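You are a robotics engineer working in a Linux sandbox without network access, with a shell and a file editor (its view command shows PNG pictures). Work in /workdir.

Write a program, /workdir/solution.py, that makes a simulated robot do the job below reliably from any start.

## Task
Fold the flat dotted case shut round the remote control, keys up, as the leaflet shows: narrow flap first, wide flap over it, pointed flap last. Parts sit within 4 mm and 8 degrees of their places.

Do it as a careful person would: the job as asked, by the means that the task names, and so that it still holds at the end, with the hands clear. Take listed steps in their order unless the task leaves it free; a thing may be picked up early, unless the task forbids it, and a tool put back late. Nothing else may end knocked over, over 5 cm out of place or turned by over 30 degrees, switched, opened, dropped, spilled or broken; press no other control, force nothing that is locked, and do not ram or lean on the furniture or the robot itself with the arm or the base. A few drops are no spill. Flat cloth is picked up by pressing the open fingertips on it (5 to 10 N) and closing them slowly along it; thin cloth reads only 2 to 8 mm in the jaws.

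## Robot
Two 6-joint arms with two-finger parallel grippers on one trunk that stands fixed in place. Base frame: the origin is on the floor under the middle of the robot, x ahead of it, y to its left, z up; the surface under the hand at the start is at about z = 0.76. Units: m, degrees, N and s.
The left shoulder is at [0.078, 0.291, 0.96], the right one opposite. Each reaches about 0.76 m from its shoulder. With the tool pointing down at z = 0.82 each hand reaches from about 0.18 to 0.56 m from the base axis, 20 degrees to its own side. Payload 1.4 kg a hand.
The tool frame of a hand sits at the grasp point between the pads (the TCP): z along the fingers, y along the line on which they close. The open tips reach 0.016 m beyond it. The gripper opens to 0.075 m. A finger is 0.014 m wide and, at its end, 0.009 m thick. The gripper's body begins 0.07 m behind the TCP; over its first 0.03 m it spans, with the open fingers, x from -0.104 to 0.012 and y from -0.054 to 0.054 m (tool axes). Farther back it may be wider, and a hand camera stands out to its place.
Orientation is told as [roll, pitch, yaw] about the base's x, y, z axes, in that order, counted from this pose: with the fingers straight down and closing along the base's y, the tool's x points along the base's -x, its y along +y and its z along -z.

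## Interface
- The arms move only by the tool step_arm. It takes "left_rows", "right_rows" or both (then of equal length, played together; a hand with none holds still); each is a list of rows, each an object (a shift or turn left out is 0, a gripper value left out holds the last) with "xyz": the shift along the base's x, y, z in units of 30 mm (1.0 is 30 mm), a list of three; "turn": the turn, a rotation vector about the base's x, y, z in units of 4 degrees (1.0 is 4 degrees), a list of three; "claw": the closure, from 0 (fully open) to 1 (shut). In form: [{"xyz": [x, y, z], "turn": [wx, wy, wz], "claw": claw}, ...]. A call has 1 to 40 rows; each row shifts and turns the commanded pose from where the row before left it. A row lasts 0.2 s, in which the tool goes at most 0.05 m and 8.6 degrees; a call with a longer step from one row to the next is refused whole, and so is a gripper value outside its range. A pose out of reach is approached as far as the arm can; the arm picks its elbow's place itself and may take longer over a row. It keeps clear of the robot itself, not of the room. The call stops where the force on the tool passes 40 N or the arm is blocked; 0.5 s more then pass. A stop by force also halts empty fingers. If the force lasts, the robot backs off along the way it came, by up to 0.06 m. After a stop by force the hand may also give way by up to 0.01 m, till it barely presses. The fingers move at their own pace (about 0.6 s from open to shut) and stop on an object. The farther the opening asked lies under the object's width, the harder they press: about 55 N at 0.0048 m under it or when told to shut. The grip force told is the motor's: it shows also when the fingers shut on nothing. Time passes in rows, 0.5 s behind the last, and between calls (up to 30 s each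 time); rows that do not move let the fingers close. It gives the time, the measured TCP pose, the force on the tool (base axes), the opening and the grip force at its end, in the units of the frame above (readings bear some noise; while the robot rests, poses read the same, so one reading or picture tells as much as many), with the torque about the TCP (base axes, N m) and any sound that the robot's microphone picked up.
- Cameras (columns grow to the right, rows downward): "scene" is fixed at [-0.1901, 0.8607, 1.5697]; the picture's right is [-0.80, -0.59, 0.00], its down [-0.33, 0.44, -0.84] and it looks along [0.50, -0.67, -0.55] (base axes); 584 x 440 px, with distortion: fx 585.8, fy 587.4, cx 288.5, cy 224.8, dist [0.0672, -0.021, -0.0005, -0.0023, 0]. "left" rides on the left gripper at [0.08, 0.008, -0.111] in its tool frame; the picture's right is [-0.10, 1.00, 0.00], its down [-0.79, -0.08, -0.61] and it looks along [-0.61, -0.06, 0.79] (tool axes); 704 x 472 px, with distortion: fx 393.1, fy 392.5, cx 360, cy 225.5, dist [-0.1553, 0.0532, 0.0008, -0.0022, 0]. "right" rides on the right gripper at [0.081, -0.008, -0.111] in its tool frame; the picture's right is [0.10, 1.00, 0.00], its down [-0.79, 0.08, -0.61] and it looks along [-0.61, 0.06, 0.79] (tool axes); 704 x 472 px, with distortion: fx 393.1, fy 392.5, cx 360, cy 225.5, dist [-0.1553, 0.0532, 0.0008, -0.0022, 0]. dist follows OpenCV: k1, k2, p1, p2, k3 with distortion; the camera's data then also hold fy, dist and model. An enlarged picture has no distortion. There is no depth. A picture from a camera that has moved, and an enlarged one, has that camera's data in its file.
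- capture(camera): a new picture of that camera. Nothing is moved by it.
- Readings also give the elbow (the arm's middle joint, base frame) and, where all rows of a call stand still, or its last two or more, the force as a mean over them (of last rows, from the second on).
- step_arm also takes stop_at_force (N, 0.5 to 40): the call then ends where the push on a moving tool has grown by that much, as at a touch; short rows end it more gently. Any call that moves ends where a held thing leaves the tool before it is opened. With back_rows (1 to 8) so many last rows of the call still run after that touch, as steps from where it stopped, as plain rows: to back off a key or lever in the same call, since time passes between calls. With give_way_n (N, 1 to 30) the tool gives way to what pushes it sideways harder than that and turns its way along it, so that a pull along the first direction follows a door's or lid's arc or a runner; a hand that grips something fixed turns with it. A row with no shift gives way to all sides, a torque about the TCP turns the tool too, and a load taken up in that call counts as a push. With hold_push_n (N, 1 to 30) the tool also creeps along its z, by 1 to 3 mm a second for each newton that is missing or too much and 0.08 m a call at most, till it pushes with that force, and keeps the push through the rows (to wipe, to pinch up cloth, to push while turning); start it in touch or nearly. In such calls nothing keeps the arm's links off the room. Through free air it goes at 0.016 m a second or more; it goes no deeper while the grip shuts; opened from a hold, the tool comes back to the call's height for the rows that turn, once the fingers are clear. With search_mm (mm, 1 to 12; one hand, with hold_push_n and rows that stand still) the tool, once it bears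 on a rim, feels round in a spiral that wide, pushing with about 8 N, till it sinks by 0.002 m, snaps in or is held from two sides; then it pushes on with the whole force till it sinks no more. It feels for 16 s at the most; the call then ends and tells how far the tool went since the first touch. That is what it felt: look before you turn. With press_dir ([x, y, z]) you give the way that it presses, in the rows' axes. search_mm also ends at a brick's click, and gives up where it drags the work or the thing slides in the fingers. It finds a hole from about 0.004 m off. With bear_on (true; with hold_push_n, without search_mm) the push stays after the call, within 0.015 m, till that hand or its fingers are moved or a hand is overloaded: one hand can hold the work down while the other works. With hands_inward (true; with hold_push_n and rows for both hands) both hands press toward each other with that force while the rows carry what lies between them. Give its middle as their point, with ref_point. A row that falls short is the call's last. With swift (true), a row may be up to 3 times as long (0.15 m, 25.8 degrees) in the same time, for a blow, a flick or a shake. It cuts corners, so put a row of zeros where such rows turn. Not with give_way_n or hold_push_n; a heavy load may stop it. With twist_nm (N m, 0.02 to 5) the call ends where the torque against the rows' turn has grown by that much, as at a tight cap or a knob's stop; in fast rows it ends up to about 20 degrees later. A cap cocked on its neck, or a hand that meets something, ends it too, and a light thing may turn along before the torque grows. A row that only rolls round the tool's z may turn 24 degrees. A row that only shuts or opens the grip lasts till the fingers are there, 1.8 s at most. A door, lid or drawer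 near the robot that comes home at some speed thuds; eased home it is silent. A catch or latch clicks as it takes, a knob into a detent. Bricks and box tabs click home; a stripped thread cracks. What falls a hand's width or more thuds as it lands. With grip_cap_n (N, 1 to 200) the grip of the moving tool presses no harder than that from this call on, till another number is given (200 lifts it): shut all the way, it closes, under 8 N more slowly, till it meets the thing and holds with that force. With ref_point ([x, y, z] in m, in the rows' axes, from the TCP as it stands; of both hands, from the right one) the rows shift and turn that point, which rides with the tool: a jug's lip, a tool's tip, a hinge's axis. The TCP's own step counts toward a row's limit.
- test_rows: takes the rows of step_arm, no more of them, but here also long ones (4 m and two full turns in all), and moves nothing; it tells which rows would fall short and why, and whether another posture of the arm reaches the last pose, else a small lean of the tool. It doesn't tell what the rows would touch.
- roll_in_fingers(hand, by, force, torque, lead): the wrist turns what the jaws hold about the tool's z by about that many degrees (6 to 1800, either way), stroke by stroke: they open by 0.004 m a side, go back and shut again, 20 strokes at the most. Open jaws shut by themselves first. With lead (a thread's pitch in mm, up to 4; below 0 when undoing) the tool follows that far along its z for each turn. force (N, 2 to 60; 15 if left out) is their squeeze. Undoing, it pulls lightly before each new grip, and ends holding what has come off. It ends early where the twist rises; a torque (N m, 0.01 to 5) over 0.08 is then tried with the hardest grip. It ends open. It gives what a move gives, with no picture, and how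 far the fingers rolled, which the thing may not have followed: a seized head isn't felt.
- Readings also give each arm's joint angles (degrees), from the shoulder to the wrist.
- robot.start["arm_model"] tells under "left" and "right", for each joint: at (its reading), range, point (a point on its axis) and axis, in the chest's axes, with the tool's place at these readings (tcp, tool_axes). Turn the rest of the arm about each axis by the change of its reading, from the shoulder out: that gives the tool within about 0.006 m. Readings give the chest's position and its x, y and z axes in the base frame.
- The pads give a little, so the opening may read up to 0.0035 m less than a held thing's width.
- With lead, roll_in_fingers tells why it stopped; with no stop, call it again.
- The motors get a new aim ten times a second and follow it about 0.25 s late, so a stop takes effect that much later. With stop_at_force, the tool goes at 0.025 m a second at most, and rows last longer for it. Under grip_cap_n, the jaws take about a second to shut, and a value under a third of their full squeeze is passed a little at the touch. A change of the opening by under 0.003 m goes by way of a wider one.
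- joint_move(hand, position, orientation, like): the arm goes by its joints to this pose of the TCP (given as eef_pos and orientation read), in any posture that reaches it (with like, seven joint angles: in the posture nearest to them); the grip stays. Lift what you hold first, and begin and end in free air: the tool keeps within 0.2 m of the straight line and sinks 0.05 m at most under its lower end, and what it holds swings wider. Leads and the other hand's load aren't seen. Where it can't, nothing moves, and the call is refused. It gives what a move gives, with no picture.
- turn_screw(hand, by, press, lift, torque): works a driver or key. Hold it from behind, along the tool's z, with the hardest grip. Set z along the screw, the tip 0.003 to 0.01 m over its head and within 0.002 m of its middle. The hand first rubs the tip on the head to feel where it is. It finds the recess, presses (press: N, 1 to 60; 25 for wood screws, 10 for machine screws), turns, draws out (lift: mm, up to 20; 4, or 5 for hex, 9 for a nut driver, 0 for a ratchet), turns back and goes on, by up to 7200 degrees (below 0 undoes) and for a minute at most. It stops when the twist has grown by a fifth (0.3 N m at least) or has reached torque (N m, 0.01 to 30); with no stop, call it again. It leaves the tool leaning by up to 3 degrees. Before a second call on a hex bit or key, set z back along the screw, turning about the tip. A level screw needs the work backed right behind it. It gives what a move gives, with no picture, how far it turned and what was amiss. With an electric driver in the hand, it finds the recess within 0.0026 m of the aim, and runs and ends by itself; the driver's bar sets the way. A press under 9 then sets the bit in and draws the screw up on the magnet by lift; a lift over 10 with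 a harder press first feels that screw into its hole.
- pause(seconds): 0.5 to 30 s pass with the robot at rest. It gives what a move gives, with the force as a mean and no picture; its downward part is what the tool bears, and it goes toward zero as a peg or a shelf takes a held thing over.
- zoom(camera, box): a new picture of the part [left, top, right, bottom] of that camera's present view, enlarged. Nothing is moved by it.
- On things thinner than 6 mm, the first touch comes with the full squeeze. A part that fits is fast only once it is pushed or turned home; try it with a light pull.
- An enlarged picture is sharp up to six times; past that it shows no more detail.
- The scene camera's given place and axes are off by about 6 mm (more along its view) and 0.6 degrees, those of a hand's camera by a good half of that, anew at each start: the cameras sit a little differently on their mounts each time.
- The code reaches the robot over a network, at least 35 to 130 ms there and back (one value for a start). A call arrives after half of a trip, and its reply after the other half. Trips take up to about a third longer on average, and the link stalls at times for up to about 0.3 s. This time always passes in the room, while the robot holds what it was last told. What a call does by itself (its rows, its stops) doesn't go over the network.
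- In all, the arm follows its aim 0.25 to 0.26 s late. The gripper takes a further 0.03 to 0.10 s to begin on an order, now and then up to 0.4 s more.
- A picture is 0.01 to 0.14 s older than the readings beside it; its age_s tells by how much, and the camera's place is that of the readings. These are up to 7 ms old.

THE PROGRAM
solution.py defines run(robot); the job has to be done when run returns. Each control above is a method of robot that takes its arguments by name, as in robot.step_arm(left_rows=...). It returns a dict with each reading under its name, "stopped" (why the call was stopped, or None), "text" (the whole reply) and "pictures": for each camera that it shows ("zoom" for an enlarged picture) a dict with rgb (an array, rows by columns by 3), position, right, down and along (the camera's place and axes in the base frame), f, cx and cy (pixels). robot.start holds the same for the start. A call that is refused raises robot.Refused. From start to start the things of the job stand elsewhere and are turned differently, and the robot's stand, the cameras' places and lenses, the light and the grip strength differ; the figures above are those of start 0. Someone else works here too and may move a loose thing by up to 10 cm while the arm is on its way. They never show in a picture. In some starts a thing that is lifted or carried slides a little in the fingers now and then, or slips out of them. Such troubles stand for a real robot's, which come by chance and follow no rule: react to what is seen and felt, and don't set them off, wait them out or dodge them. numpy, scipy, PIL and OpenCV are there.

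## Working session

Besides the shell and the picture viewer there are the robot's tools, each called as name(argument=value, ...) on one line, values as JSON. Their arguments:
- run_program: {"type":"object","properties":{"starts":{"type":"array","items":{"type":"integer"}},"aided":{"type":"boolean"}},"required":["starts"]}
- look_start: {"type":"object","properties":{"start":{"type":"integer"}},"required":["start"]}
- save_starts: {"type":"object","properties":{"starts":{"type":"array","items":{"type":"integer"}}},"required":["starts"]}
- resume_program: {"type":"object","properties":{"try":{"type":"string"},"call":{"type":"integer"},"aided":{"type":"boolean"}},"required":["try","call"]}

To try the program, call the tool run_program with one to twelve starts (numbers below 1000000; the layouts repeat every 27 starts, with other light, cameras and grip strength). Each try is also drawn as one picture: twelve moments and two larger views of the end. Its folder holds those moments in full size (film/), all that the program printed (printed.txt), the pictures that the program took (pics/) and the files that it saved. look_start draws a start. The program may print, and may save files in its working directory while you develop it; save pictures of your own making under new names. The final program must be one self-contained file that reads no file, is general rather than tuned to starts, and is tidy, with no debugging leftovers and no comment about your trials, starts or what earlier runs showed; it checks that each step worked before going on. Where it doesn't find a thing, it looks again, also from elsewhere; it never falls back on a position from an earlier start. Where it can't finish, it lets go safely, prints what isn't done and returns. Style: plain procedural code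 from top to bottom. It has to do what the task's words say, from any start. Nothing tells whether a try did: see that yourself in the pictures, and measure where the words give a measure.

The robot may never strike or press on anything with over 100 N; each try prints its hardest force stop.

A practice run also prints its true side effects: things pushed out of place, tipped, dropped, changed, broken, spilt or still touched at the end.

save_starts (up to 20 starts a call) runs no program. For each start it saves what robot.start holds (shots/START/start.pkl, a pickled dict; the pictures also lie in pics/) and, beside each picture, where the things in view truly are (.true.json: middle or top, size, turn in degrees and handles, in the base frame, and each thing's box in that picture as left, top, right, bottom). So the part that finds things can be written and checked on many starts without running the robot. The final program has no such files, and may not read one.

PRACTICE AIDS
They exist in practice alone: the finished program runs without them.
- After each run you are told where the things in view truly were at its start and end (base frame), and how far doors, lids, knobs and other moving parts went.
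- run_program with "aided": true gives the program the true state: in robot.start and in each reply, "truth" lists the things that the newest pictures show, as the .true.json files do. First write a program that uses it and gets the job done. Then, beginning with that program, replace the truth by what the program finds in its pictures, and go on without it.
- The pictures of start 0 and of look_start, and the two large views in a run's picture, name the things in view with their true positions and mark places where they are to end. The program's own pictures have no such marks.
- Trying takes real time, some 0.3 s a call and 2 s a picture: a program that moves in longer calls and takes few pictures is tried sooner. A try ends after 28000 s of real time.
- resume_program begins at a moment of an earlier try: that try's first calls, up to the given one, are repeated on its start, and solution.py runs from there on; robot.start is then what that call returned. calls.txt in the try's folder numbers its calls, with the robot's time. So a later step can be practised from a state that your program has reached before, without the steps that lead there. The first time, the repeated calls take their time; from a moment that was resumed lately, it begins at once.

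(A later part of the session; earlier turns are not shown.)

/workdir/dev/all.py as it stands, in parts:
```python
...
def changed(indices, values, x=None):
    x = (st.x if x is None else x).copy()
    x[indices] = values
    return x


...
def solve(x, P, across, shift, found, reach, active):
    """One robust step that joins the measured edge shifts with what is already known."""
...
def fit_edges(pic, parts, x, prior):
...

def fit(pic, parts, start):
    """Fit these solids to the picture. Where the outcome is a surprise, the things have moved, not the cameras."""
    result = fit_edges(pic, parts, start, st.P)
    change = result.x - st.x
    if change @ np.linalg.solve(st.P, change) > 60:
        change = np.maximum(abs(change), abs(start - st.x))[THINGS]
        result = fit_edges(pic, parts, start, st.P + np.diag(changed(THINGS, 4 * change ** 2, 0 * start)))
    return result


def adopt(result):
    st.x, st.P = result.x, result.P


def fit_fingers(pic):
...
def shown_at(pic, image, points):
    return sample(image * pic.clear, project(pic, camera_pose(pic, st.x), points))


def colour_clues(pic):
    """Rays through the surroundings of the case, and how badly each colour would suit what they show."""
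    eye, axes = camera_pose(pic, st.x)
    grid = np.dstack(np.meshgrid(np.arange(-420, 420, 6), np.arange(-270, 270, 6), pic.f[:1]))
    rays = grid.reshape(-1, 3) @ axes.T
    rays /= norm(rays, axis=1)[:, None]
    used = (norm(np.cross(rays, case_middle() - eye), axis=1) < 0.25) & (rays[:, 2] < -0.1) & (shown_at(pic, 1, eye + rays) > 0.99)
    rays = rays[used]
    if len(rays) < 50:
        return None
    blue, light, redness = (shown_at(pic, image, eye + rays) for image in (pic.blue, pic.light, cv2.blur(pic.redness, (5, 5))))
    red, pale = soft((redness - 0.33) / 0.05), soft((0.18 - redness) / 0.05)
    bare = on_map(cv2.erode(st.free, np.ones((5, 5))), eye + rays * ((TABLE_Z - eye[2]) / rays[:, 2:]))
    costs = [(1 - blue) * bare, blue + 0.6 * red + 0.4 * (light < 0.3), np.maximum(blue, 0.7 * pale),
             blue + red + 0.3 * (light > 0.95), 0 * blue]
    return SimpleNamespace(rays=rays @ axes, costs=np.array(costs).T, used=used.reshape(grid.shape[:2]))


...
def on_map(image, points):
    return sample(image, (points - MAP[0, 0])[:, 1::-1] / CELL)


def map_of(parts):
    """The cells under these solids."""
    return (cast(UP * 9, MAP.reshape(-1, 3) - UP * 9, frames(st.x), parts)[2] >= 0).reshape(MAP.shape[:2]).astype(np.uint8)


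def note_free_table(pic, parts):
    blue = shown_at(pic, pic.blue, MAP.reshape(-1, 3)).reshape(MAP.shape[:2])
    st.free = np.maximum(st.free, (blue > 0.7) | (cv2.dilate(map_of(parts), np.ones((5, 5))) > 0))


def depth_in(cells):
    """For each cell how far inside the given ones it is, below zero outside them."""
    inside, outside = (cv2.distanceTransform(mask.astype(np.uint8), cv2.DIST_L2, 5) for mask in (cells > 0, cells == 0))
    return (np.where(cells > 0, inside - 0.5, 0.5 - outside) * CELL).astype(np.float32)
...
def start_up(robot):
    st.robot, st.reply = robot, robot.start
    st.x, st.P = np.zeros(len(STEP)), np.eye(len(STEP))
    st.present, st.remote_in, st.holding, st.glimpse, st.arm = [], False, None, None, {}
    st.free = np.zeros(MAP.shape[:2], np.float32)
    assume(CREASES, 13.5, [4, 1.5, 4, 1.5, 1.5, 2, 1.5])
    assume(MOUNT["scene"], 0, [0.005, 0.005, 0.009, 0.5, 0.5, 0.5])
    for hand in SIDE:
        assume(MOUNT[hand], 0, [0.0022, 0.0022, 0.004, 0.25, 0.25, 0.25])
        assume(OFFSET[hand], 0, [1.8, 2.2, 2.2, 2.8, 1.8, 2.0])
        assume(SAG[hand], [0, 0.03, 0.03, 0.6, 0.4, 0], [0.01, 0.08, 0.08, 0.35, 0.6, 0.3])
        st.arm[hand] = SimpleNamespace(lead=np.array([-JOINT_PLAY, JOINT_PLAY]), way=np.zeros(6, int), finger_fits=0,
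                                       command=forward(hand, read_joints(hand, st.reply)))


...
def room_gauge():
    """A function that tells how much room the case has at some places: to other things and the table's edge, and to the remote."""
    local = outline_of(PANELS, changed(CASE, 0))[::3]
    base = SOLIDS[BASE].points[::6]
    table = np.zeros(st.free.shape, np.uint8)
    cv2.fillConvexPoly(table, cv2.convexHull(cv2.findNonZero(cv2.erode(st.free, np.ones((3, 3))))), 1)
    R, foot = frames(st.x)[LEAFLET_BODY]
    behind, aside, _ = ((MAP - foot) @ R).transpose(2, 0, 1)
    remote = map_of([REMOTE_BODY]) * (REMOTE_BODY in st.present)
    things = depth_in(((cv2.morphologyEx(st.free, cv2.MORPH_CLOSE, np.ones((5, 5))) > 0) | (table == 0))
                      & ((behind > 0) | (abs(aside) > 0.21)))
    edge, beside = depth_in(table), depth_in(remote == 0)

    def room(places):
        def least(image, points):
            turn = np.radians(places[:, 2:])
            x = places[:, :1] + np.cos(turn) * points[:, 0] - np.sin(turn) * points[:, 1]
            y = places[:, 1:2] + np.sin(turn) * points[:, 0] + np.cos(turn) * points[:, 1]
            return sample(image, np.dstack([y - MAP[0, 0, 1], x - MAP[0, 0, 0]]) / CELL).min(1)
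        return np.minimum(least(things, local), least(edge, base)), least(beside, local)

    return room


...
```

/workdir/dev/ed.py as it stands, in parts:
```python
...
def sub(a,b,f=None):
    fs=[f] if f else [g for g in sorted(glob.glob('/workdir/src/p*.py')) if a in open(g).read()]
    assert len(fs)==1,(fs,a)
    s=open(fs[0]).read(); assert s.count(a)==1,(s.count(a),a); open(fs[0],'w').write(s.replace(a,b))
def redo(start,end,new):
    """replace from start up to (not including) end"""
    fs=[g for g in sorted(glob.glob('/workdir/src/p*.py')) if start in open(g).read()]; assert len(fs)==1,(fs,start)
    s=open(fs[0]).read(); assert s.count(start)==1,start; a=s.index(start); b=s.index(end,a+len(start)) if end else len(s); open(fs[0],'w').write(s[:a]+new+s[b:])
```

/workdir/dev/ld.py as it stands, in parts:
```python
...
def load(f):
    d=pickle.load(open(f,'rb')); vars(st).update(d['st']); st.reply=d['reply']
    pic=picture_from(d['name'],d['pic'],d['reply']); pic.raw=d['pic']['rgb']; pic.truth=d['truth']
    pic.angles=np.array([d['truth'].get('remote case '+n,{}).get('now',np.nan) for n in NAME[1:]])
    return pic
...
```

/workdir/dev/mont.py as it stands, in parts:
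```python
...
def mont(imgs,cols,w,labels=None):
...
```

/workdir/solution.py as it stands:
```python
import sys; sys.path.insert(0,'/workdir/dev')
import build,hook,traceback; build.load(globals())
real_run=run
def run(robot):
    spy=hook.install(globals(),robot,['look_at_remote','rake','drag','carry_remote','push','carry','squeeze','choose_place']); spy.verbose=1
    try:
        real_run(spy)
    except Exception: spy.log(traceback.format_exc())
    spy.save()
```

```bash
cd /workdir && cat src/p6_main.py; cat dev/hook.py dev/S dev/C dev/ed.py dev/ld.py dev/show.py dev/build.py; ls runs | tail
```

```text
# ---------------------------------------------------------------- the job

def survey():
    """Find the leaflet and the case, and let each hand learn from several views of the case how far it is off."""
    pic = take_picture("scene")
    st.present = [LEAFLET_BODY]
    find_on_table(pic, LEAFLET, [LEAFLET_BODY], leaflet_layers(pic), np.arange(90, 271, 3), 0.008)
    st.present = PANELS + [LEAFLET_BODY]
    find_on_table(pic, CASE, PANELS, case_layers(pic), np.arange(0, 360, 6), 0.007)
    for hand in SIDE:
        park(hand)
    pic = take_picture("scene")
    result = fit(pic, st.present, st.x)
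    if result.share > 0.55:
        adopt(result)
    note_free_table(pic, PANELS)
    for hand in SIDE:
        seen = []
        for distance in (0.33, 0.25, 0.25, 0.3):
            seen.append(look_at_case([hand], distance, seen))
    assume_on_table(REMOTE, (0.53, -0.18), 0, 0.1, 90)
    look_at_remote()


def tries(count, failure):
    yield from range(count)
    raise Trouble(failure)


def bring_remote_in_reach(make_plans=remote_grips):
    for _ in tries(5, "the remote stays out of reach"):
        if REMOTE_BODY not in st.present or best_plan(make_plans()):
            return
        rake()
        find_remote()


def place_case():
    goal = choose_place()
    for attempt in tries(7, "the case can't be pulled to where the hands reach all round it"):
        off = norm(st.x[CASE[:2]] - goal[:2]) + abs(wrap(st.x[CASE[5]] - goal[2])) / 500
        if off < 0.012 or off < 0.03 and awkwardness(st.x[CASE[PLANAR]]) < awkwardness(goal) + 0.3:
            return
        drag(goal)


def lay_remote():
    for attempt in tries(9, "the remote does not get to its place in the case"):
        find_remote()
        off = np.r_[(st.x[REMOTE] - st.x[CASE])[:3] @ euler(st.x[CASE[3:]]) - UP * FLOOR, wrap(st.x[REMOTE[5]] - st.x[CASE[5]])]
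        if (abs(off) < [0.002 + 0.00015 * attempt, 0.002, 0.003, 1.6]).all():
            st.remote_in = True
            assume(REMOTE, [off[0], off[1], FLOOR, 0, 0, off[3]], [0.001, 0.001, 0.0002, 0.1, 0.1, 0.5])
            return
        bring_remote_in_reach(remote_plans)
        carry_remote()


def raise_halfway(flap):
    """Lift the flap and lead it up until its side can be pushed."""
    side = HINGE[flap][0]
    for _ in tries(7, "the %s does not stay up" % NAME[side]):
        if elevation(flap) < 58:
            push(flap, 74, 0.012)
        elif angle(side) < 38 or elevation(flap) < 88:
            carry(flap, 55, [110, 100])
        else:
            return


def stand(panel, aim):
    """Push a panel upright, aiming farther by what it fell short the time before."""
    for _ in tries(5, "the %s does not stand" % NAME[panel]):
        if angle(panel) >= 84.5:
            return
        push(panel, aim, 0.005, bite=0.002 * (angle(panel) < 40))
        aim += np.clip(87 - angle(panel), 0, 5)


def lay_down(flap, last, avoid=()):
    for attempt in tries(5, "the %s does not lie flat" % NAME[flap]):
        if min(angle(flap) + 90, elevation(flap) + 3) > 176 or elevation(flap) > 178:
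            return
        push(flap, min(angle(HINGE[flap][0]), 90) + 90, 0.02 if flap == POINTED_FLAP else 0.012, last=last + 0.0005 * attempt,
             slide=0.004 + 0.006 * (angle(flap) < 40), avoid=avoid)


def stand_sides():
    """Stand both long sides up, the narrow flap leaning in and the wide flap held open for it."""
    raise_halfway(NARROW_FLAP)
    for _ in tries(7, "the wide side does not rise with its flap open"):
        if elevation(WIDE_FLAP) < 58:
            push(WIDE_FLAP, 72, 0.012)
        elif not 50 < angle(WIDE_SIDE) < 99 or angle(WIDE_FLAP) > 30:
            carry(WIDE_FLAP, 80, [92])
        else:
            break
    stand(WIDE_SIDE, 84)
    raise_halfway(NARROW_FLAP)
    stand(NARROW_SIDE, 84)


def shut_narrow_flap():
    for _ in tries(4, "the narrow side leans in"):
        lay_down(NARROW_FLAP, 0.0, [WIDE_FLAP])
        if angle(NARROW_SIDE) < 95:
            return
        push(NARROW_FLAP, elevation(NARROW_FLAP), 0.028, bite=0.0015, last=0.0015, avoid=[WIDE_FLAP],
             slide=0.001 + LENGTH[NARROW_SIDE] * np.radians(angle(NARROW_SIDE) - 90))


def shut_wide_flap():
    lay_down(WIDE_FLAP, 0.001)
    squeeze()
    lay_down(WIDE_FLAP, 0.001)


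def stand_ends():
    stand(SHORT_END, 93)
    raise_halfway(POINTED_FLAP)
    stand(HEAD_END, 92)


def shut_pointed_flap():
    lay_down(POINTED_FLAP, 0.001)


def check_shut():
    """Look at the case from two sides and go over the folds again if one of them is off."""
    for _ in tries(3, "a fold is still off"):
        look_at_case(SIDE, 0.25, [look_at_case(SIDE, 0.25)])
        off = np.array([angle(panel) - 90 for panel in (NARROW_SIDE, WIDE_SIDE, WIDE_FLAP, SHORT_END, HEAD_END, POINTED_FLAP)])
        if abs(off).max() < 6.5:
            return
        if abs(off[:3]).max() >= 6.5:
            shut_wide_flap()
        stand_ends()
        shut_pointed_flap()


def let_go():
    """Put down what a hand holds, open it and lift it clear."""
    for hand in SIDE:
        p, R = tool_now(hand)
        rows = lambda shift: [{"xyz": list(shift / 8 / 0.03)}] * 8
        if st.holding == hand:
            play_rows(hand, rows(UP * (TABLE_Z + TIP - p[2])), stop_at_force=8)
        if st.holding == hand or p[2] < summit(st.x) + TIP:
            set_jaws(hand, opening_now(hand) + 0.014)
            play_rows(hand, rows(-R[:, 2] * 0.03) + rows(UP * 0.05))
            st.arm[hand].command = forward(hand, read_joints(hand, st.reply))
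    st.holding = None
    jostled(st.x, metres=0.01, degrees=5)


def regroup():
    """After a setback, look at the case anew and pull it to a better place if it lies badly."""
    look_at_case(SIDE)
    if awkwardness(st.x[CASE[PLANAR]]) > 1.3:
        place_case()


def carry_out(step):
    for attempt in range(3):
        try:
            if attempt and step is not survey:
                regroup()
            step()
            return True
        except (Trouble, st.robot.Refused) as setback:
            print("Setback:", setback)
            let_go()
    return False


def run(robot):
    start_up(robot)
    steps = [survey, bring_remote_in_reach, place_case, lay_remote, stand_sides, shut_narrow_flap, shut_wide_flap,
             stand_ends, shut_pointed_flap, check_shut]
    while steps and carry_out(steps[0]):
        steps.pop(0)
    for hand in SIDE:
        carry_out(lambda: park(hand))
    print("Not done: " + ", ".join(step.__name__.replace("_", " ") for step in steps) if steps else "The case is shut.")
import sys,pickle,time,traceback,copy; sys.path.insert(0,'/workdir/dev')
import numpy as np, build
np.set_printoptions(precision=1,suppress=True,linewidth=200)
NAMES=['narrow side','narrow flap','wide side','wide flap','short end','head end','pointed flap']
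class Spy:
    def __init__(s,r,g):
        s.r=r; s.g=g; s.start=r.start; s.Refused=r.Refused; s.n=0; s.truth={}; s.f=open('log.txt','w'); s.note(r.start); s.verbose=0; s.t0=time.time()
    def log(s,*a): print(*a,file=s.f,flush=True)
    def note(s,r):
        for t in r.get('truth',[]) or []: s.truth[t['name']]=t
    def angles(s): return np.array([s.truth.get('remote case '+n,{}).get('now',np.nan) for n in NAMES])
    def case(s):
        import data; return data.true_x(s.truth)
    def state(s):
        if 'red dotted remote case' not in s.truth: return ''
        t=s.truth['red dotted remote case']; x=s.case(); r=s.truth.get('remote control',{})
        return 'T '+' '.join(f'{a:.0f}' for a in s.angles())+f" c {x[0]*1000:.0f},{x[1]*1000:.0f},{t['centre'][2]*1000:.0f},{x[5]:.0f},t{t['tilt']} r {x[13]*1000:.0f},{x[14]*1000:.0f},{x[15]*1000:.0f},{(x[18]+90)%180-90:.0f},t{r.get('tilt')}"
    def __getattr__(s,k):
        def call(**kw):
            r=getattr(s.r,k)(**kw); s.n+=1; s.note(r)
            ex=[l for l in r['text'].split('\n') if not l.startswith(('time_s','left_','right_','chest')) and 'joints allow' not in l and l.strip()]
            if ex and k=='step_arm' or r.get('stopped'): s.log(f'  #{s.n} !',r.get('stopped'),ex)
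            if s.verbose and k=='step_arm':
                h='left' if 'left_rows' in kw else 'right'; s.log(f'  #{s.n}',h[0],len(kw[h+'_rows']),s.state(),'F',np.array(r[h+'_force']).round(),f"w {r[h+'_grip_width']*1000:.1f}")
            if k in('capture','zoom'):
                st=s.g['st']; pickle.dump(dict(name=kw['camera'],pic=list(r['pictures'].values())[0],reply={a:b for a,b in st.reply.items() if a not in('pictures','truth')},st={a:copy.deepcopy(b) for a,b in vars(st).items() if a not in('robot','reply','pics','pic')},truth=dict(s.truth)),open(f'p{s.n:03d}.pkl','wb'))
            return r
        return call
    def est(s):
        g=s.g; st=g['st']; x=st.x; R=g['euler'](x[3:6]); Rr,at=g['frames'](x)[8]; rel=(at-x[:3])@R*1000
        out='E '+' '.join(f'{a:.0f}' for a in x[6:13])+f' c {x[0]*1000:.0f},{x[1]*1000:.0f},{x[5]:.0f}'
        if 8 in st.present: out+=f" r {rel[0]:.1f},{rel[1]:.1f},{rel[2]:.1f},{(g['heading'](Rr[:,0])-x[5]+180)%360-180:.1f}"
        return out
    def save(s,name='state'):
        pickle.dump({a:b for a,b in vars(s.g['st']).items() if a not in('robot',)}|dict(truth=s.truth,reply={a:b for a,b in s.g['st'].reply.items() if a!='pictures'}),open(f'{name}.pkl','wb'))
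def install(g,robot,names=()):
    spy=Spy(robot,g); seen={}
    def wrapf(n,f):
        def w(*a,**k):
            spy.log(f'#{spy.n} t{time.time()-spy.t0:.0f} > {n}',*[g['NAME'][b] if isinstance(b,int) and i==0 else b for i,b in enumerate(a) if isinstance(b,(str,int,float,np.ndarray))])
            return f(*a,**k)
        return w
    def wrapm(n,f):
        def w(pic,*a,**k):
            seen.clear(); seen['fits']=0; t0=time.time(); r=f(pic,*a,**k); res=seen.get('r'); ex=''
            if n=='match_case':
                c=g['colour_clues'](pic); ex="mis %.2f"%g['misfit'](pic,c,g['st'].x)[0] if c else ''
            spy.log(f'#{spy.n}',n[6:],pic.name[0],r,f'{res.share:.2f} n{res.met.sum():.0f}' if res else '',ex,f"f{seen['fits']}",spy.est(),'|',spy.state())
            return r
        return w
    ad=g['adopt']; fe=g['fit_edges']
    def adopt(r): seen['r']=r; ad(r)
    def fit_edges(*a): seen['fits']=seen.get('fits',0)+1; return fe(*a)
    g['adopt']=adopt; g['fit_edges']=fit_edges
    for n in names: g[n]=wrapf(n,g[n])
    for n in('match_case','match_remote'): g[n]=wrapm(n,g[n])
    gl=g['glide']
    def glide(hand,poses,*a,**k):
        r=gl(hand,poses,*a,**k)
        if k.get('free') is False and spy.verbose: spy.log('     miss(case axes)',(g['tool_now'](hand)[0]-poses[-1][0])@g['euler'](g['st'].x[3:6])*1000)
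        return r
    g['glide']=glide
    g['print']=lambda *a:(spy.log('PRINT',*a),print(*a))
    ap=g['approach']
    def approach(mk,what,*a,**k):
        p=ap(mk,what,*a,**k)
        spy.log(f'   plan {what}: {p.hand} ease {p.ease:.2f} cost {p.cost:.2f} q',g['inverse'](p.hand,*p.poses[1]).round()); return p
    g['approach']=approach
    return spy
#!/usr/bin/env python3
# one-paragraph summary per run: dev/S prefix
import sys,glob,re
for d in sorted(glob.glob('/workdir/runs/'+sys.argv[1]+'*'),key=lambda d:int(d.split('start')[1])):
    try: L=open(d+'/log.txt').read().split('\n')
    except: continue
    out=[]; T=None; E=None; t=''; cur=None; nF=0
    idx={'narrow side':(0,1),'narrow flap':(0,1),'wide side':(2,3),'wide flap':(2,3),'short end':(4,),'head end':(5,6),'pointed flap':(5,6)}
    def close():
        if cur is None: return
        a=(T or E or '').split()
        if cur[0] in('push','carry'): out.append(cur[0][0]+''.join(w[0] for w in cur[1].split()).upper()+':'+'/'.join(a[1+i] for i in idx[cur[1]]))
        elif cur[0]=='squeeze': out.append('sq:'+'/'.join(a[1:5]))
        elif cur[0]=='carry_remote': out.append('CR:'+(a[11] if len(a)>11 else '?').replace(',t0',''))
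        elif cur[0]!='look_at_remote': out.append(cur[0][:5])
    for l in L:
        m=re.search(r'\bT( -?[\dna]+){7} c \S+ r \S+',l)
        if m: T=m.group(0)
        m=re.search(r'\bE( -?\d+){7} c \S+( r \S+)?',l)
        if m: E=m.group(0)
        if ' False ' in l: out.append('?'+l.split()[1][0])
        m=re.match(r'#(\d+) t(\d+) > (\w+) ?([a-z]+ [a-z]+)?',l)
        if m: close(); cur=(m.group(3),m.group(4)); t=f'#{m.group(1)} {m.group(2)}s'
        if l.startswith('PRINT') and 'is shut' not in l or ' ! ' in l or 'Error' in l: out.append('['+l.strip()[:110]+']')
    close(); print(d[14:],t,' '.join(out)); print('   END',T,'|',E)
#!/usr/bin/env python3
# compact log: dev/C prefix [from-pattern] ; drops move lines whose true state did not change
import sys,subprocess,re
t=subprocess.run(['/workdir/dev/L']+sys.argv[1:2],capture_output=True,text=True).stdout
last=None; L=t.split('\n'); print(L[0]); L=L[1:]
if len(sys.argv)>2:
    i=next((i for i,l in enumerate(L) if re.search(sys.argv[2],l)),0); L=L[i:]
if len(sys.argv)>3:
    i=next((i for i,l in enumerate(L) if re.search(sys.argv[3],l)),len(L)); L=L[:i+1]
for l in L:
    m=re.match(r'  #(\d+) ([lr]) (\d+) (T.*) F (.*)',l)
    if m:
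        if m.group(4)==last: continue
        last=m.group(4)
    if l.startswith(('    ~','  File "/workdir/dev/hook','    ^')) or re.match(r'\s+[~^]+$',l): continue
    if ' | ' in l:
        a,b=l.split(' | '); l=a if b==last else l; last=b
    print(l.replace(',762,',',').replace(',t0',''))
import glob
def sub(a,b,f=None):
    fs=[f] if f else [g for g in sorted(glob.glob('/workdir/src/p*.py')) if a in open(g).read()]
    assert len(fs)==1,(fs,a)
    s=open(fs[0]).read(); assert s.count(a)==1,(s.count(a),a); open(fs[0],'w').write(s.replace(a,b))
def redo(start,end,new):
    """replace from start up to (not including) end"""
    fs=[g for g in sorted(glob.glob('/workdir/src/p*.py')) if start in open(g).read()]; assert len(fs)==1,(fs,start)
    s=open(fs[0]).read(); assert s.count(start)==1,start; a=s.index(start); b=s.index(end,a+len(start)) if end else len(s); open(fs[0],'w').write(s[:a]+new+s[b:])
import sys,pickle,glob; sys.path.insert(0,'/workdir/dev')
import build,data; from mont import mont
build.load(globals())
np.set_printoptions(precision=1,suppress=True,linewidth=200)
def load(f):
    d=pickle.load(open(f,'rb')); vars(st).update(d['st']); st.reply=d['reply']
    pic=picture_from(d['name'],d['pic'],d['reply']); pic.raw=d['pic']['rgb']; pic.truth=d['truth']
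    pic.angles=np.array([d['truth'].get('remote case '+n,{}).get('now',np.nan) for n in NAME[1:]])
    return pic
def classes(pic): return (np.dstack([pic.blue,(1-pic.blue-pic.red).clip(0,1)*pic.light,pic.red])*255*(0.3+0.7*pic.clear[...,None])).astype(np.uint8)
def load_state(f): vars(st).update(pickle.load(open(f,'rb')))
def overlay(pic,r,im=None):
    im=pic.raw[...,::-1].copy() if im is None else im
    if hasattr(r,'edges'):
        uv=project(pic,camera_pose(pic,r.x),placed(frames(r.x),r.edges.owner,r.edges.local))
        for p,h in zip(uv,r.hits): cv2.circle(im,tuple(int(v) for v in p.round()),1 if h else 2,(0,255,0) if h else (0,255,255),-1)
    return im
import json,table
class FakeRobot:
    def __init__(s,n): s.start=pickle.load(open(f'/workdir/shots/{n}/start.pkl','rb'))
def shot(n,name='scene'):
    r=FakeRobot(n); start_up(r); pic=picture_from(name,r.start['pictures'][name],r.start); pic.raw=r.start['pictures'][name]['rgb']; pic.truth=table.truth(n); return pic
def wire(pic,x,parts,im,col=(0,255,0),s=1):
    poses=frames(x)
    for part in parts:
        P=SOLIDS[part].points; uv=project(pic,camera_pose(pic,x),placed(poses,np.full(len(P),part),P))
        for p in uv: cv2.circle(im,tuple(int(v) for v in (p*s).round()),1,col,-1)
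    return im
exec(open('/workdir/dev/ld.py').read())
import time
ims=[]
for a in sys.argv[1:]:
    d,n=a.split(':'); pic=load(glob.glob(f'/workdir/runs/{d.replace("_","_start")}/p{int(n):03d}.pkl')[0])
    parts=PANELS+[REMOTE_BODY]*remote_shows()
    r=fit(pic,parts,st.x); c=colour_clues(pic); im=overlay(pic,r)
    if c:
        eye,axes=camera_pose(pic,r.x); rays=c.rays@axes.T
        col,_,own=cast(eye,rays,frames(r.x),st.present); N=np.isin(own,PANELS).sum()+100
        t=time.time(); rf=refolded(pic,c,r.x); t=time.time()-t
        print(a,f'{r.share:.2f}',' '.join(f'{c.costs[col==k,k].sum()/N:.2f}' for k in range(5)),'mis %.2f %.2f'%misfit(pic,c,r.x),r.x[CREASES].round(),'refold',rf[CREASES].round(),'%.2f %.2f'%misfit(pic,c,rf),f'{t:.1f}s true',pic.angles.round())
        for p,k in zip(project(pic,(eye,axes),eye+rays),c.costs[np.arange(len(col)),col]):
            if k>0.35: cv2.circle(im,tuple(int(v) for v in p),1,(255,0,255),-1)
    ims.append(im)
cv2.imwrite('/tmp/a.png',mont(ims,2,560))
import glob
def source(): return ''.join(open(f).read() for f in sorted(glob.glob('/workdir/src/p*.py')))
def load(g): exec(compile(source(),'/workdir/dev/all.py','exec'),g); open('/workdir/dev/all.py','w').write(source())
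if __name__=='__main__': open('/workdir/solution.py','w').write(source())
027_start0
027_start1
028_start4
028_start5
029_start2
029_start3
029_start6
029_start7
029_start8
029_start9
```

```bash
cd /workdir && dev/S 029; dev/C 029_start6 'push short' 'push pointed' | cut -c1-200; cat dev/exp.py | head -60; cp solution.py dev/wrapper.py
```

```text
029_start2 #258 1089s choos drag drag CR:0,0,4,0 CR:-1,1,4,-1 pNF:0/71 cNF:60/39 pWF:0/67 cWF:67/26 pWS:72/26 pWS:84/26 pWS:91/26 pNS:91/40 pNF:95/88 pWF:91/89 sq:99/85/90/90 pSE:91 pPF:1/73 cPF:58/52 pHE:91/52 pPF:91/90
   END T 99 85 90 90 90 91 90 c 412,169,762,-136,t0 r -1,1,4,0,t0 | E 90 90 87 91 91 90 88 c 407,163,223 r -1.2,1.6,3.1,-0.3
029_start3 #167 908s choos drag CR:-4,-1,4,0 CR:1,-1,4,0 pNF:0/74 cNF:44/64 pWF:-0/66 cWF:57/35 ?c ?c ?c ?c ?c [PRINT Setback: the plan to lead the wide flap keeps changing] cWF:57/35 ?c ?c ?c ?c ?c [PRINT Setback: the plan to lead the wide flap keeps changing] cWF:57/35 ?c ?c ?c ?c ?c [PRINT Setback: the plan to lead the wide flap keeps changing] [PRINT Not done: stand sides, shut narrow flap, shut wide flap, stand ends, shut pointed flap, check shut] cWF:57/35
   END T 43 64 57 35 14 10 13 c 418,100,762,-134,t0 r 1,-1,4,0,t0 | E 41 67 57 35 13 10 13 c 424,96,225 r 1.8,-1.5,2.9,-0.3
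029_start6 #246 911s ?r ?r choos drag drag CR:-1,1,4,0 pNF:10/65 cNF:36/69 cNF:44/66 pWF:0/73 cWF:68/22 pWS:84/22 pWS:90/22 pNS:83/67 pNS:84/67 pNF:84/100 pWF:94/87 sq:92/92/90/90 pSE:8 pPF:11/65 cPF:49/60 pHE:90/60 [PRINT Setback: a fold is still off] [PRINT Setback: a fold is still off] [PRINT Setback: a fold is still off] [PRINT Not done: check shut] pPF:91/90
   END T 92 92 90 90 8 91 90 c 403,-35,762,37,t0 r -0,1,4,1,t0 | E 92 95 89 91 97 95 88 c 394,-36,37 r -1.2,1.0,3.2,0.2
029_start7 #290 1084s ?r choos drag CR:2,1,4,0 pNF:1/77 cNF:41/67 pWF:-0/62 cWF:59/32 cWF:52/41 cWF:60/34 cWF:62/29 cWF:63/29 [PRINT Setback: the wide side does not rise with its flap open] cWF:63/29 pWS:80/29 pWS:82/29 pWS:89/29 pNS:83/68 pNF:83/99 pWF:92/88 sq:97/87/90/90 pSE:90 pPF:0/75 cPF:57/52 pHE:91/52 pPF:91/90
   END T 97 87 90 90 90 91 90 c 453,88,762,-140,t0 r 3,2,4,0,t0 | E 88 93 88 90 95 90 90 c 443,91,221 r 1.5,1.5,3.0,0.4
029_start8 #284 1077s choos drag CR:0,3,4,1 ?c ?r CR:0,3,4,1 CR:1,-0,4,0 pNF:-0/68 cNF:51/59 pWF:0/69 cWF:56/36 cWF:66/24 pWS:79/24 pWS:80/24 pWS:88/24 pNS:90/60 pNF:91/92 pWF:92/89 sq:92/92/91/90 pSE:91 pPF:1/78 cPF:48/61 pHE:91/61 pPF:91/89
   END T 92 92 91 90 91 91 89 c 453,59,762,137,t0 r 1,-1,4,0,t0 | E 92 91 89 90 92 92 88 c 445,49,136 r 0.4,0.5,3.2,0.1
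029_start9 #211 898s choos drag CR:4,1,4,-1 CR:1,1,4,-1 pNF:0/65 cNF:47/62 pWF:0/68 cWF:75/18 pWS:82/24 pNS:85/62 pNF:86/91 pWF:84/90 sq:94/90/91/90 pSE:89 pPF:12/72 cPF:57/51 pHE:91/51 pPF:91/89
   END T 94 90 91 90 89 91 89 c 474,-11,762,-134,t0 r 2,1,4,0,t0 | E 96 89 87 90 92 91 89 c 460,-13,226 r 1.6,1.6,3.1,-0.6
/workdir/runs/029_start6
#198 t784 > push short end 93 0.005
  #199 l 9 T 92 92 90 90 7 10 13 c 403,-34,38 r -0,1,4,0 F [-1.  2.  0.] w 0.0
#200 case l None  mis 0.14 f1 E 91 101 91 90 8 10 13 c 393,-31,38 r -1.2,1.0,3.2,0.2
   plan fold the short end: left ease 1.00 cost 0.23 q [ 67.  58.  65.  57.  90. -75.]
  #205 l 23 T 92 92 90 90 8 10 13 c 403,-33,38 r -1,1,4,0 F [-0. -1.  0.] w 0.0
     miss(case axes) [-0.569   2.7544 -3.788 ]
#208 case l True 0.91 n86 mis 0.02 f1 E 89 99 91 90 97 11 12 c 392,-33,38 r -1.2,1.0,3.2,0.2
#208 t809 > push pointed flap 74 0.012
def true_start(spy):
    tr=spy.truth; x0=spy.case()
    assume_on_table(CASE,x0[:2],x0[5],0.01,2)
    r=tr['remote control']; assume_on_table(REMOTE,r['centre'],r['yaw']+90,0.01,2); st.present.append(REMOTE_BODY)
    if 'leaflet' in tr:
        l=tr['leaflet']; assume_on_table(LEAFLET,l['centre'],l['yaw']+90,0.005,1); st.present.append(LEAFLET_BODY)
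    else: spy.log('no leaflet')
def acquire(hand,thing,layers,parts):
    pic=take_picture(hand); st.arm[hand].finger_fits+=fit_fingers(pic); starts=[]
    for sc,pl,yaw in sweep(pic,layers(pic),st.x[thing[:2]],0.06,st.x[thing[5]]+np.arange(-15,16,3)):
        x=st.x.copy(); x[thing[:2]]=pl; x[thing[5]]=yaw; starts.append(x)
    r=max((fit(pic,parts,x) for x in starts),key=lambda r:r.met.sum()); st.robot.log('acquire',hand,round(r.share,2),r.met.sum())
    if r.share>0.5: adopt(r)
def calibrate(hand):
    seen=[view(hand,case_middle(),0.33)]; acquire(hand,CASE,case_layers,PANELS)
    for d in(0.25,0.25,0.3):
        seen.append(view(hand,case_middle(),d,seen)); look(hand,PANELS)
def down(yaw,pitch,toward): return spin(np.cross(UP,toward)*-pitch)@spin(UP*yaw)@DOWNWARD
def drag(goal,gyaw):
    plans=[]
    c0,y0=st.x[:3].copy(),st.x[5]
    for hand,end,flip,pitch in product(SIDE,(1,-1),(0,180),(0,-15,15,-30,30)):
        poses=[]
        for k,dz in((0,0.06),(0,0),(0,0.001),(.33,0.001),(.66,0.001),(1,0.001),(1,0.06)):
            yaw=y0+wrap(gyaw-y0)*k; c=c0+(np.r_[goal,c0[2]]-c0)*k; u=spin(UP*yaw)[:,0]
            poses.append(tip_pose(c+u*end*0.11+UP*(0.001+dz),np.cross(UP,u),90,1 if flip else -1,pitch))
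        plans.append(Plan(hand,poses,cost=abs(pitch)/60+(end>0)*0.2))
    p=best_plan(plans,'drag'); h=p.hand
    travel(h,p.poses[0],MAX_OPENING); glide(h,p.poses[1:2],step=0.008); settle(h,p.poses[1]); set_jaws(h,0,20)
    glide(h,p.poses[2:-1],step=0.008,turn=3); set_jaws(h,MAX_OPENING); glide(h,p.poses[-1:])
    st.x[:2]=goal; st.x[5]=gyaw; jostled(); view(h,case_middle()); look(h,PANELS)
def put_remote():
    h='right'; seen=[]
    for i in range(3):
        seen.append(view(h,st.x[REMOTE[:3]],0.24,seen)); acquire(h,REMOTE,remote_layers,[REMOTE_BODY])
    plans=[]
    for f1,f2,pitch in product((1,-1),(1,-1),range(-45,46,15)):
        a=lambda dz:tip_pose(st.x[REMOTE[:3]]+UP*(0.003+dz),pose_of(REMOTE)[1][:,1],90,f1,pitch)
        b=lambda dz:tip_pose(st.x[CASE[:3]]+UP*(0.0062+dz),pose_of(CASE)[1][:,1],90,f2,pitch)
        plans.append(Plan(h,[a(.06),a(0),a(.07),b(.07),b(0.012),b(0),b(.06)],cost=abs(pitch)/60,same=f1==f2))
    p=best_plan(plans,'remote')
    travel(h,p.poses[0],MAX_OPENING); look(h); glide(h,p.poses[1:2],step=0.008); settle(h,p.poses[1]); set_jaws(h,0,25)
    glide(h,p.poses[2:3]); st.carried=[REMOTE_BODY]; travel(h,p.poses[3]); glide(h,p.poses[4:5],step=0.008); settle(h,p.poses[4])
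    assume(REMOTE,np.r_[st.x[:3]+UP*0.0152,0,0,st.x[5]],[.004,.004,.003,2,3,2]); look(h)
    e=(st.x[:3]-st.x[REMOTE[:3]])*[1,1,0]; T=spin(UP*wrap(st.x[5]-st.x[REMOTE[5]]))
    t=(p.poses[5][0]+e,T@p.poses[5][1]); glide(h,[(t[0]+UP*0.004,t[1])],step=0.004); settle(h,(t[0]+UP*0.004,t[1])); glide(h,[t],step=0.003,free=False)
    set_jaws(h,0.056); glide(h,[(t[0]+UP*0.06,t[1])]); st.carried=[]; st.remote_in=True
    assume(REMOTE,np.r_[st.x[:3]+UP*0.0031,0,0,st.x[5]],[.002,.002,.0003,.2,.2,1]); jostled(0.001,0.5)
    view(h,case_middle()); look(h)
def see(h): view(h,case_middle()); return look(h)
def save_state(name='state'):
    pickle.dump({a:b for a,b in vars(st).items() if a not in('robot',)},open(f'/workdir/dev/{name}.pkl','wb')); st.robot.log('saved',name,'at call',st.robot.n)
def load_state(spy,name='state'):
    vars(st).update(pickle.load(open(f'/workdir/dev/{name}.pkl','rb'))); st.robot=spy
def sync(h):
    assume(CREASES,st.robot.angles(),[2]*7); jostled(0.003,1); r=see(h)
    if r.share<0.75: view(h,case_middle(),0.27,[tool_now(h)]); r=look(h)
    return r
```

```bash
cd /workdir && cat > /tmp/e.py <<'EOF'
import sys; sys.path.insert(0,'/workdir/dev')
from ed import *
# ---- vision
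redo('def fit(pic, parts, start):','def adopt(result):','''def fit(pic, parts, start):
    """Fit these solids to the picture. Where the outcome is a surprise, the things have moved, not the cameras."""
    surprising = lambda x: (x - st.x) @ np.linalg.solve(st.P, x - st.x) > 60
    x = start
    if not surprising(start):
        result = fit_edges(pic, parts, start, st.P)
        if not surprising(result.x):
            return result
        x = result.x
    change = np.maximum(abs(x - st.x), abs(start - st.x))[THINGS]
    return fit_edges(pic, parts, start, st.P + np.diag(changed(THINGS, 4 * change ** 2, 0 * start)))


''')
sub("blue + 0.6 * red + 0.4 * (light < 0.3), np.maximum","blue + 0.6 * red, np.maximum")
sub("bare = on_map(cv2.erode(st.free, np.ones((5, 5))), eye","bare = on_map(cv2.erode(st.free * table_top(), np.ones((5, 5))), eye")
redo('def note_free_table(pic, parts):','def depth_in(cells):','''def note_free_table(pic):
    blue = shown_at(pic, pic.blue, MAP.reshape(-1, 3)).reshape(MAP.shape[:2]) > 0.7
    st.bare |= blue
    st.free = np.maximum(st.free, blue | (cv2.dilate(map_of(PANELS), np.ones((5, 5))) > 0))


def table_top():
    """The cells within the outline of the largest patch of bare table."""
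    count, labels, sizes, _ = cv2.connectedComponentsWithStats(cv2.erode(st.bare.astype(np.uint8), np.ones((3, 3))))
    table = np.zeros(st.bare.shape, np.uint8)
    if count > 1:
        patch = labels == 1 + sizes[1:, cv2.CC_STAT_AREA].argmax()
        cv2.fillConvexPoly(table, cv2.convexHull(cv2.findNonZero(patch.astype(np.uint8))), 1)
    return table


''')
sub("        note_free_table(pic, PANELS)\n    return True","        note_free_table(pic)\n    return True")
sub("    note_free_table(pic, PANELS)\n    for hand","    note_free_table(pic)\n    for hand")
sub("    st.free = np.zeros(MAP.shape[:2], np.float32)\n","    st.bare, st.free = np.zeros(MAP.shape[:2], bool), np.zeros(MAP.shape[:2], np.float32)\n")
sub('''    table = np.zeros(st.free.shape, np.uint8)
    cv2.fillConvexPoly(table, cv2.convexHull(cv2.findNonZero(cv2.erode(st.free, np.ones((3, 3))))), 1)
''','''    table = table_top()
''')
EOF
python3 /tmp/e.py; cat > /tmp/t.py <<'EOF'
exec(open('/workdir/dev/ld.py').read())
ims=[]
for run in ['029_start3','029_start2','029_start7','029_start9','028_start4','027_start0']:
    fs=sorted(glob.glob(f'/workdir/runs/{run}/p*.pkl'))
    bare=np.zeros(MAP.shape[:2],bool); free=np.zeros(MAP.shape[:2],np.float32)
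    for f,g in zip(fs[1:14],fs[2:15]):
        d2=pickle.load(open(g,'rb'))
        pic=load(f); st.x=d2['st']['x']; st.bare=bare; st.free=free; note_free_table(pic); bare=st.bare; free=st.free
    im=np.dstack([bare*255,table_top()*120,free*120]).astype(np.uint8)[::-1,::-1]
    ims.append(cv2.resize(im,None,fx=4,fy=4,interpolation=0))
cv2.imwrite('/tmp/a.png',mont(ims,3,480))
EOF
python3 /tmp/t.py
```

```text
(no output)
```

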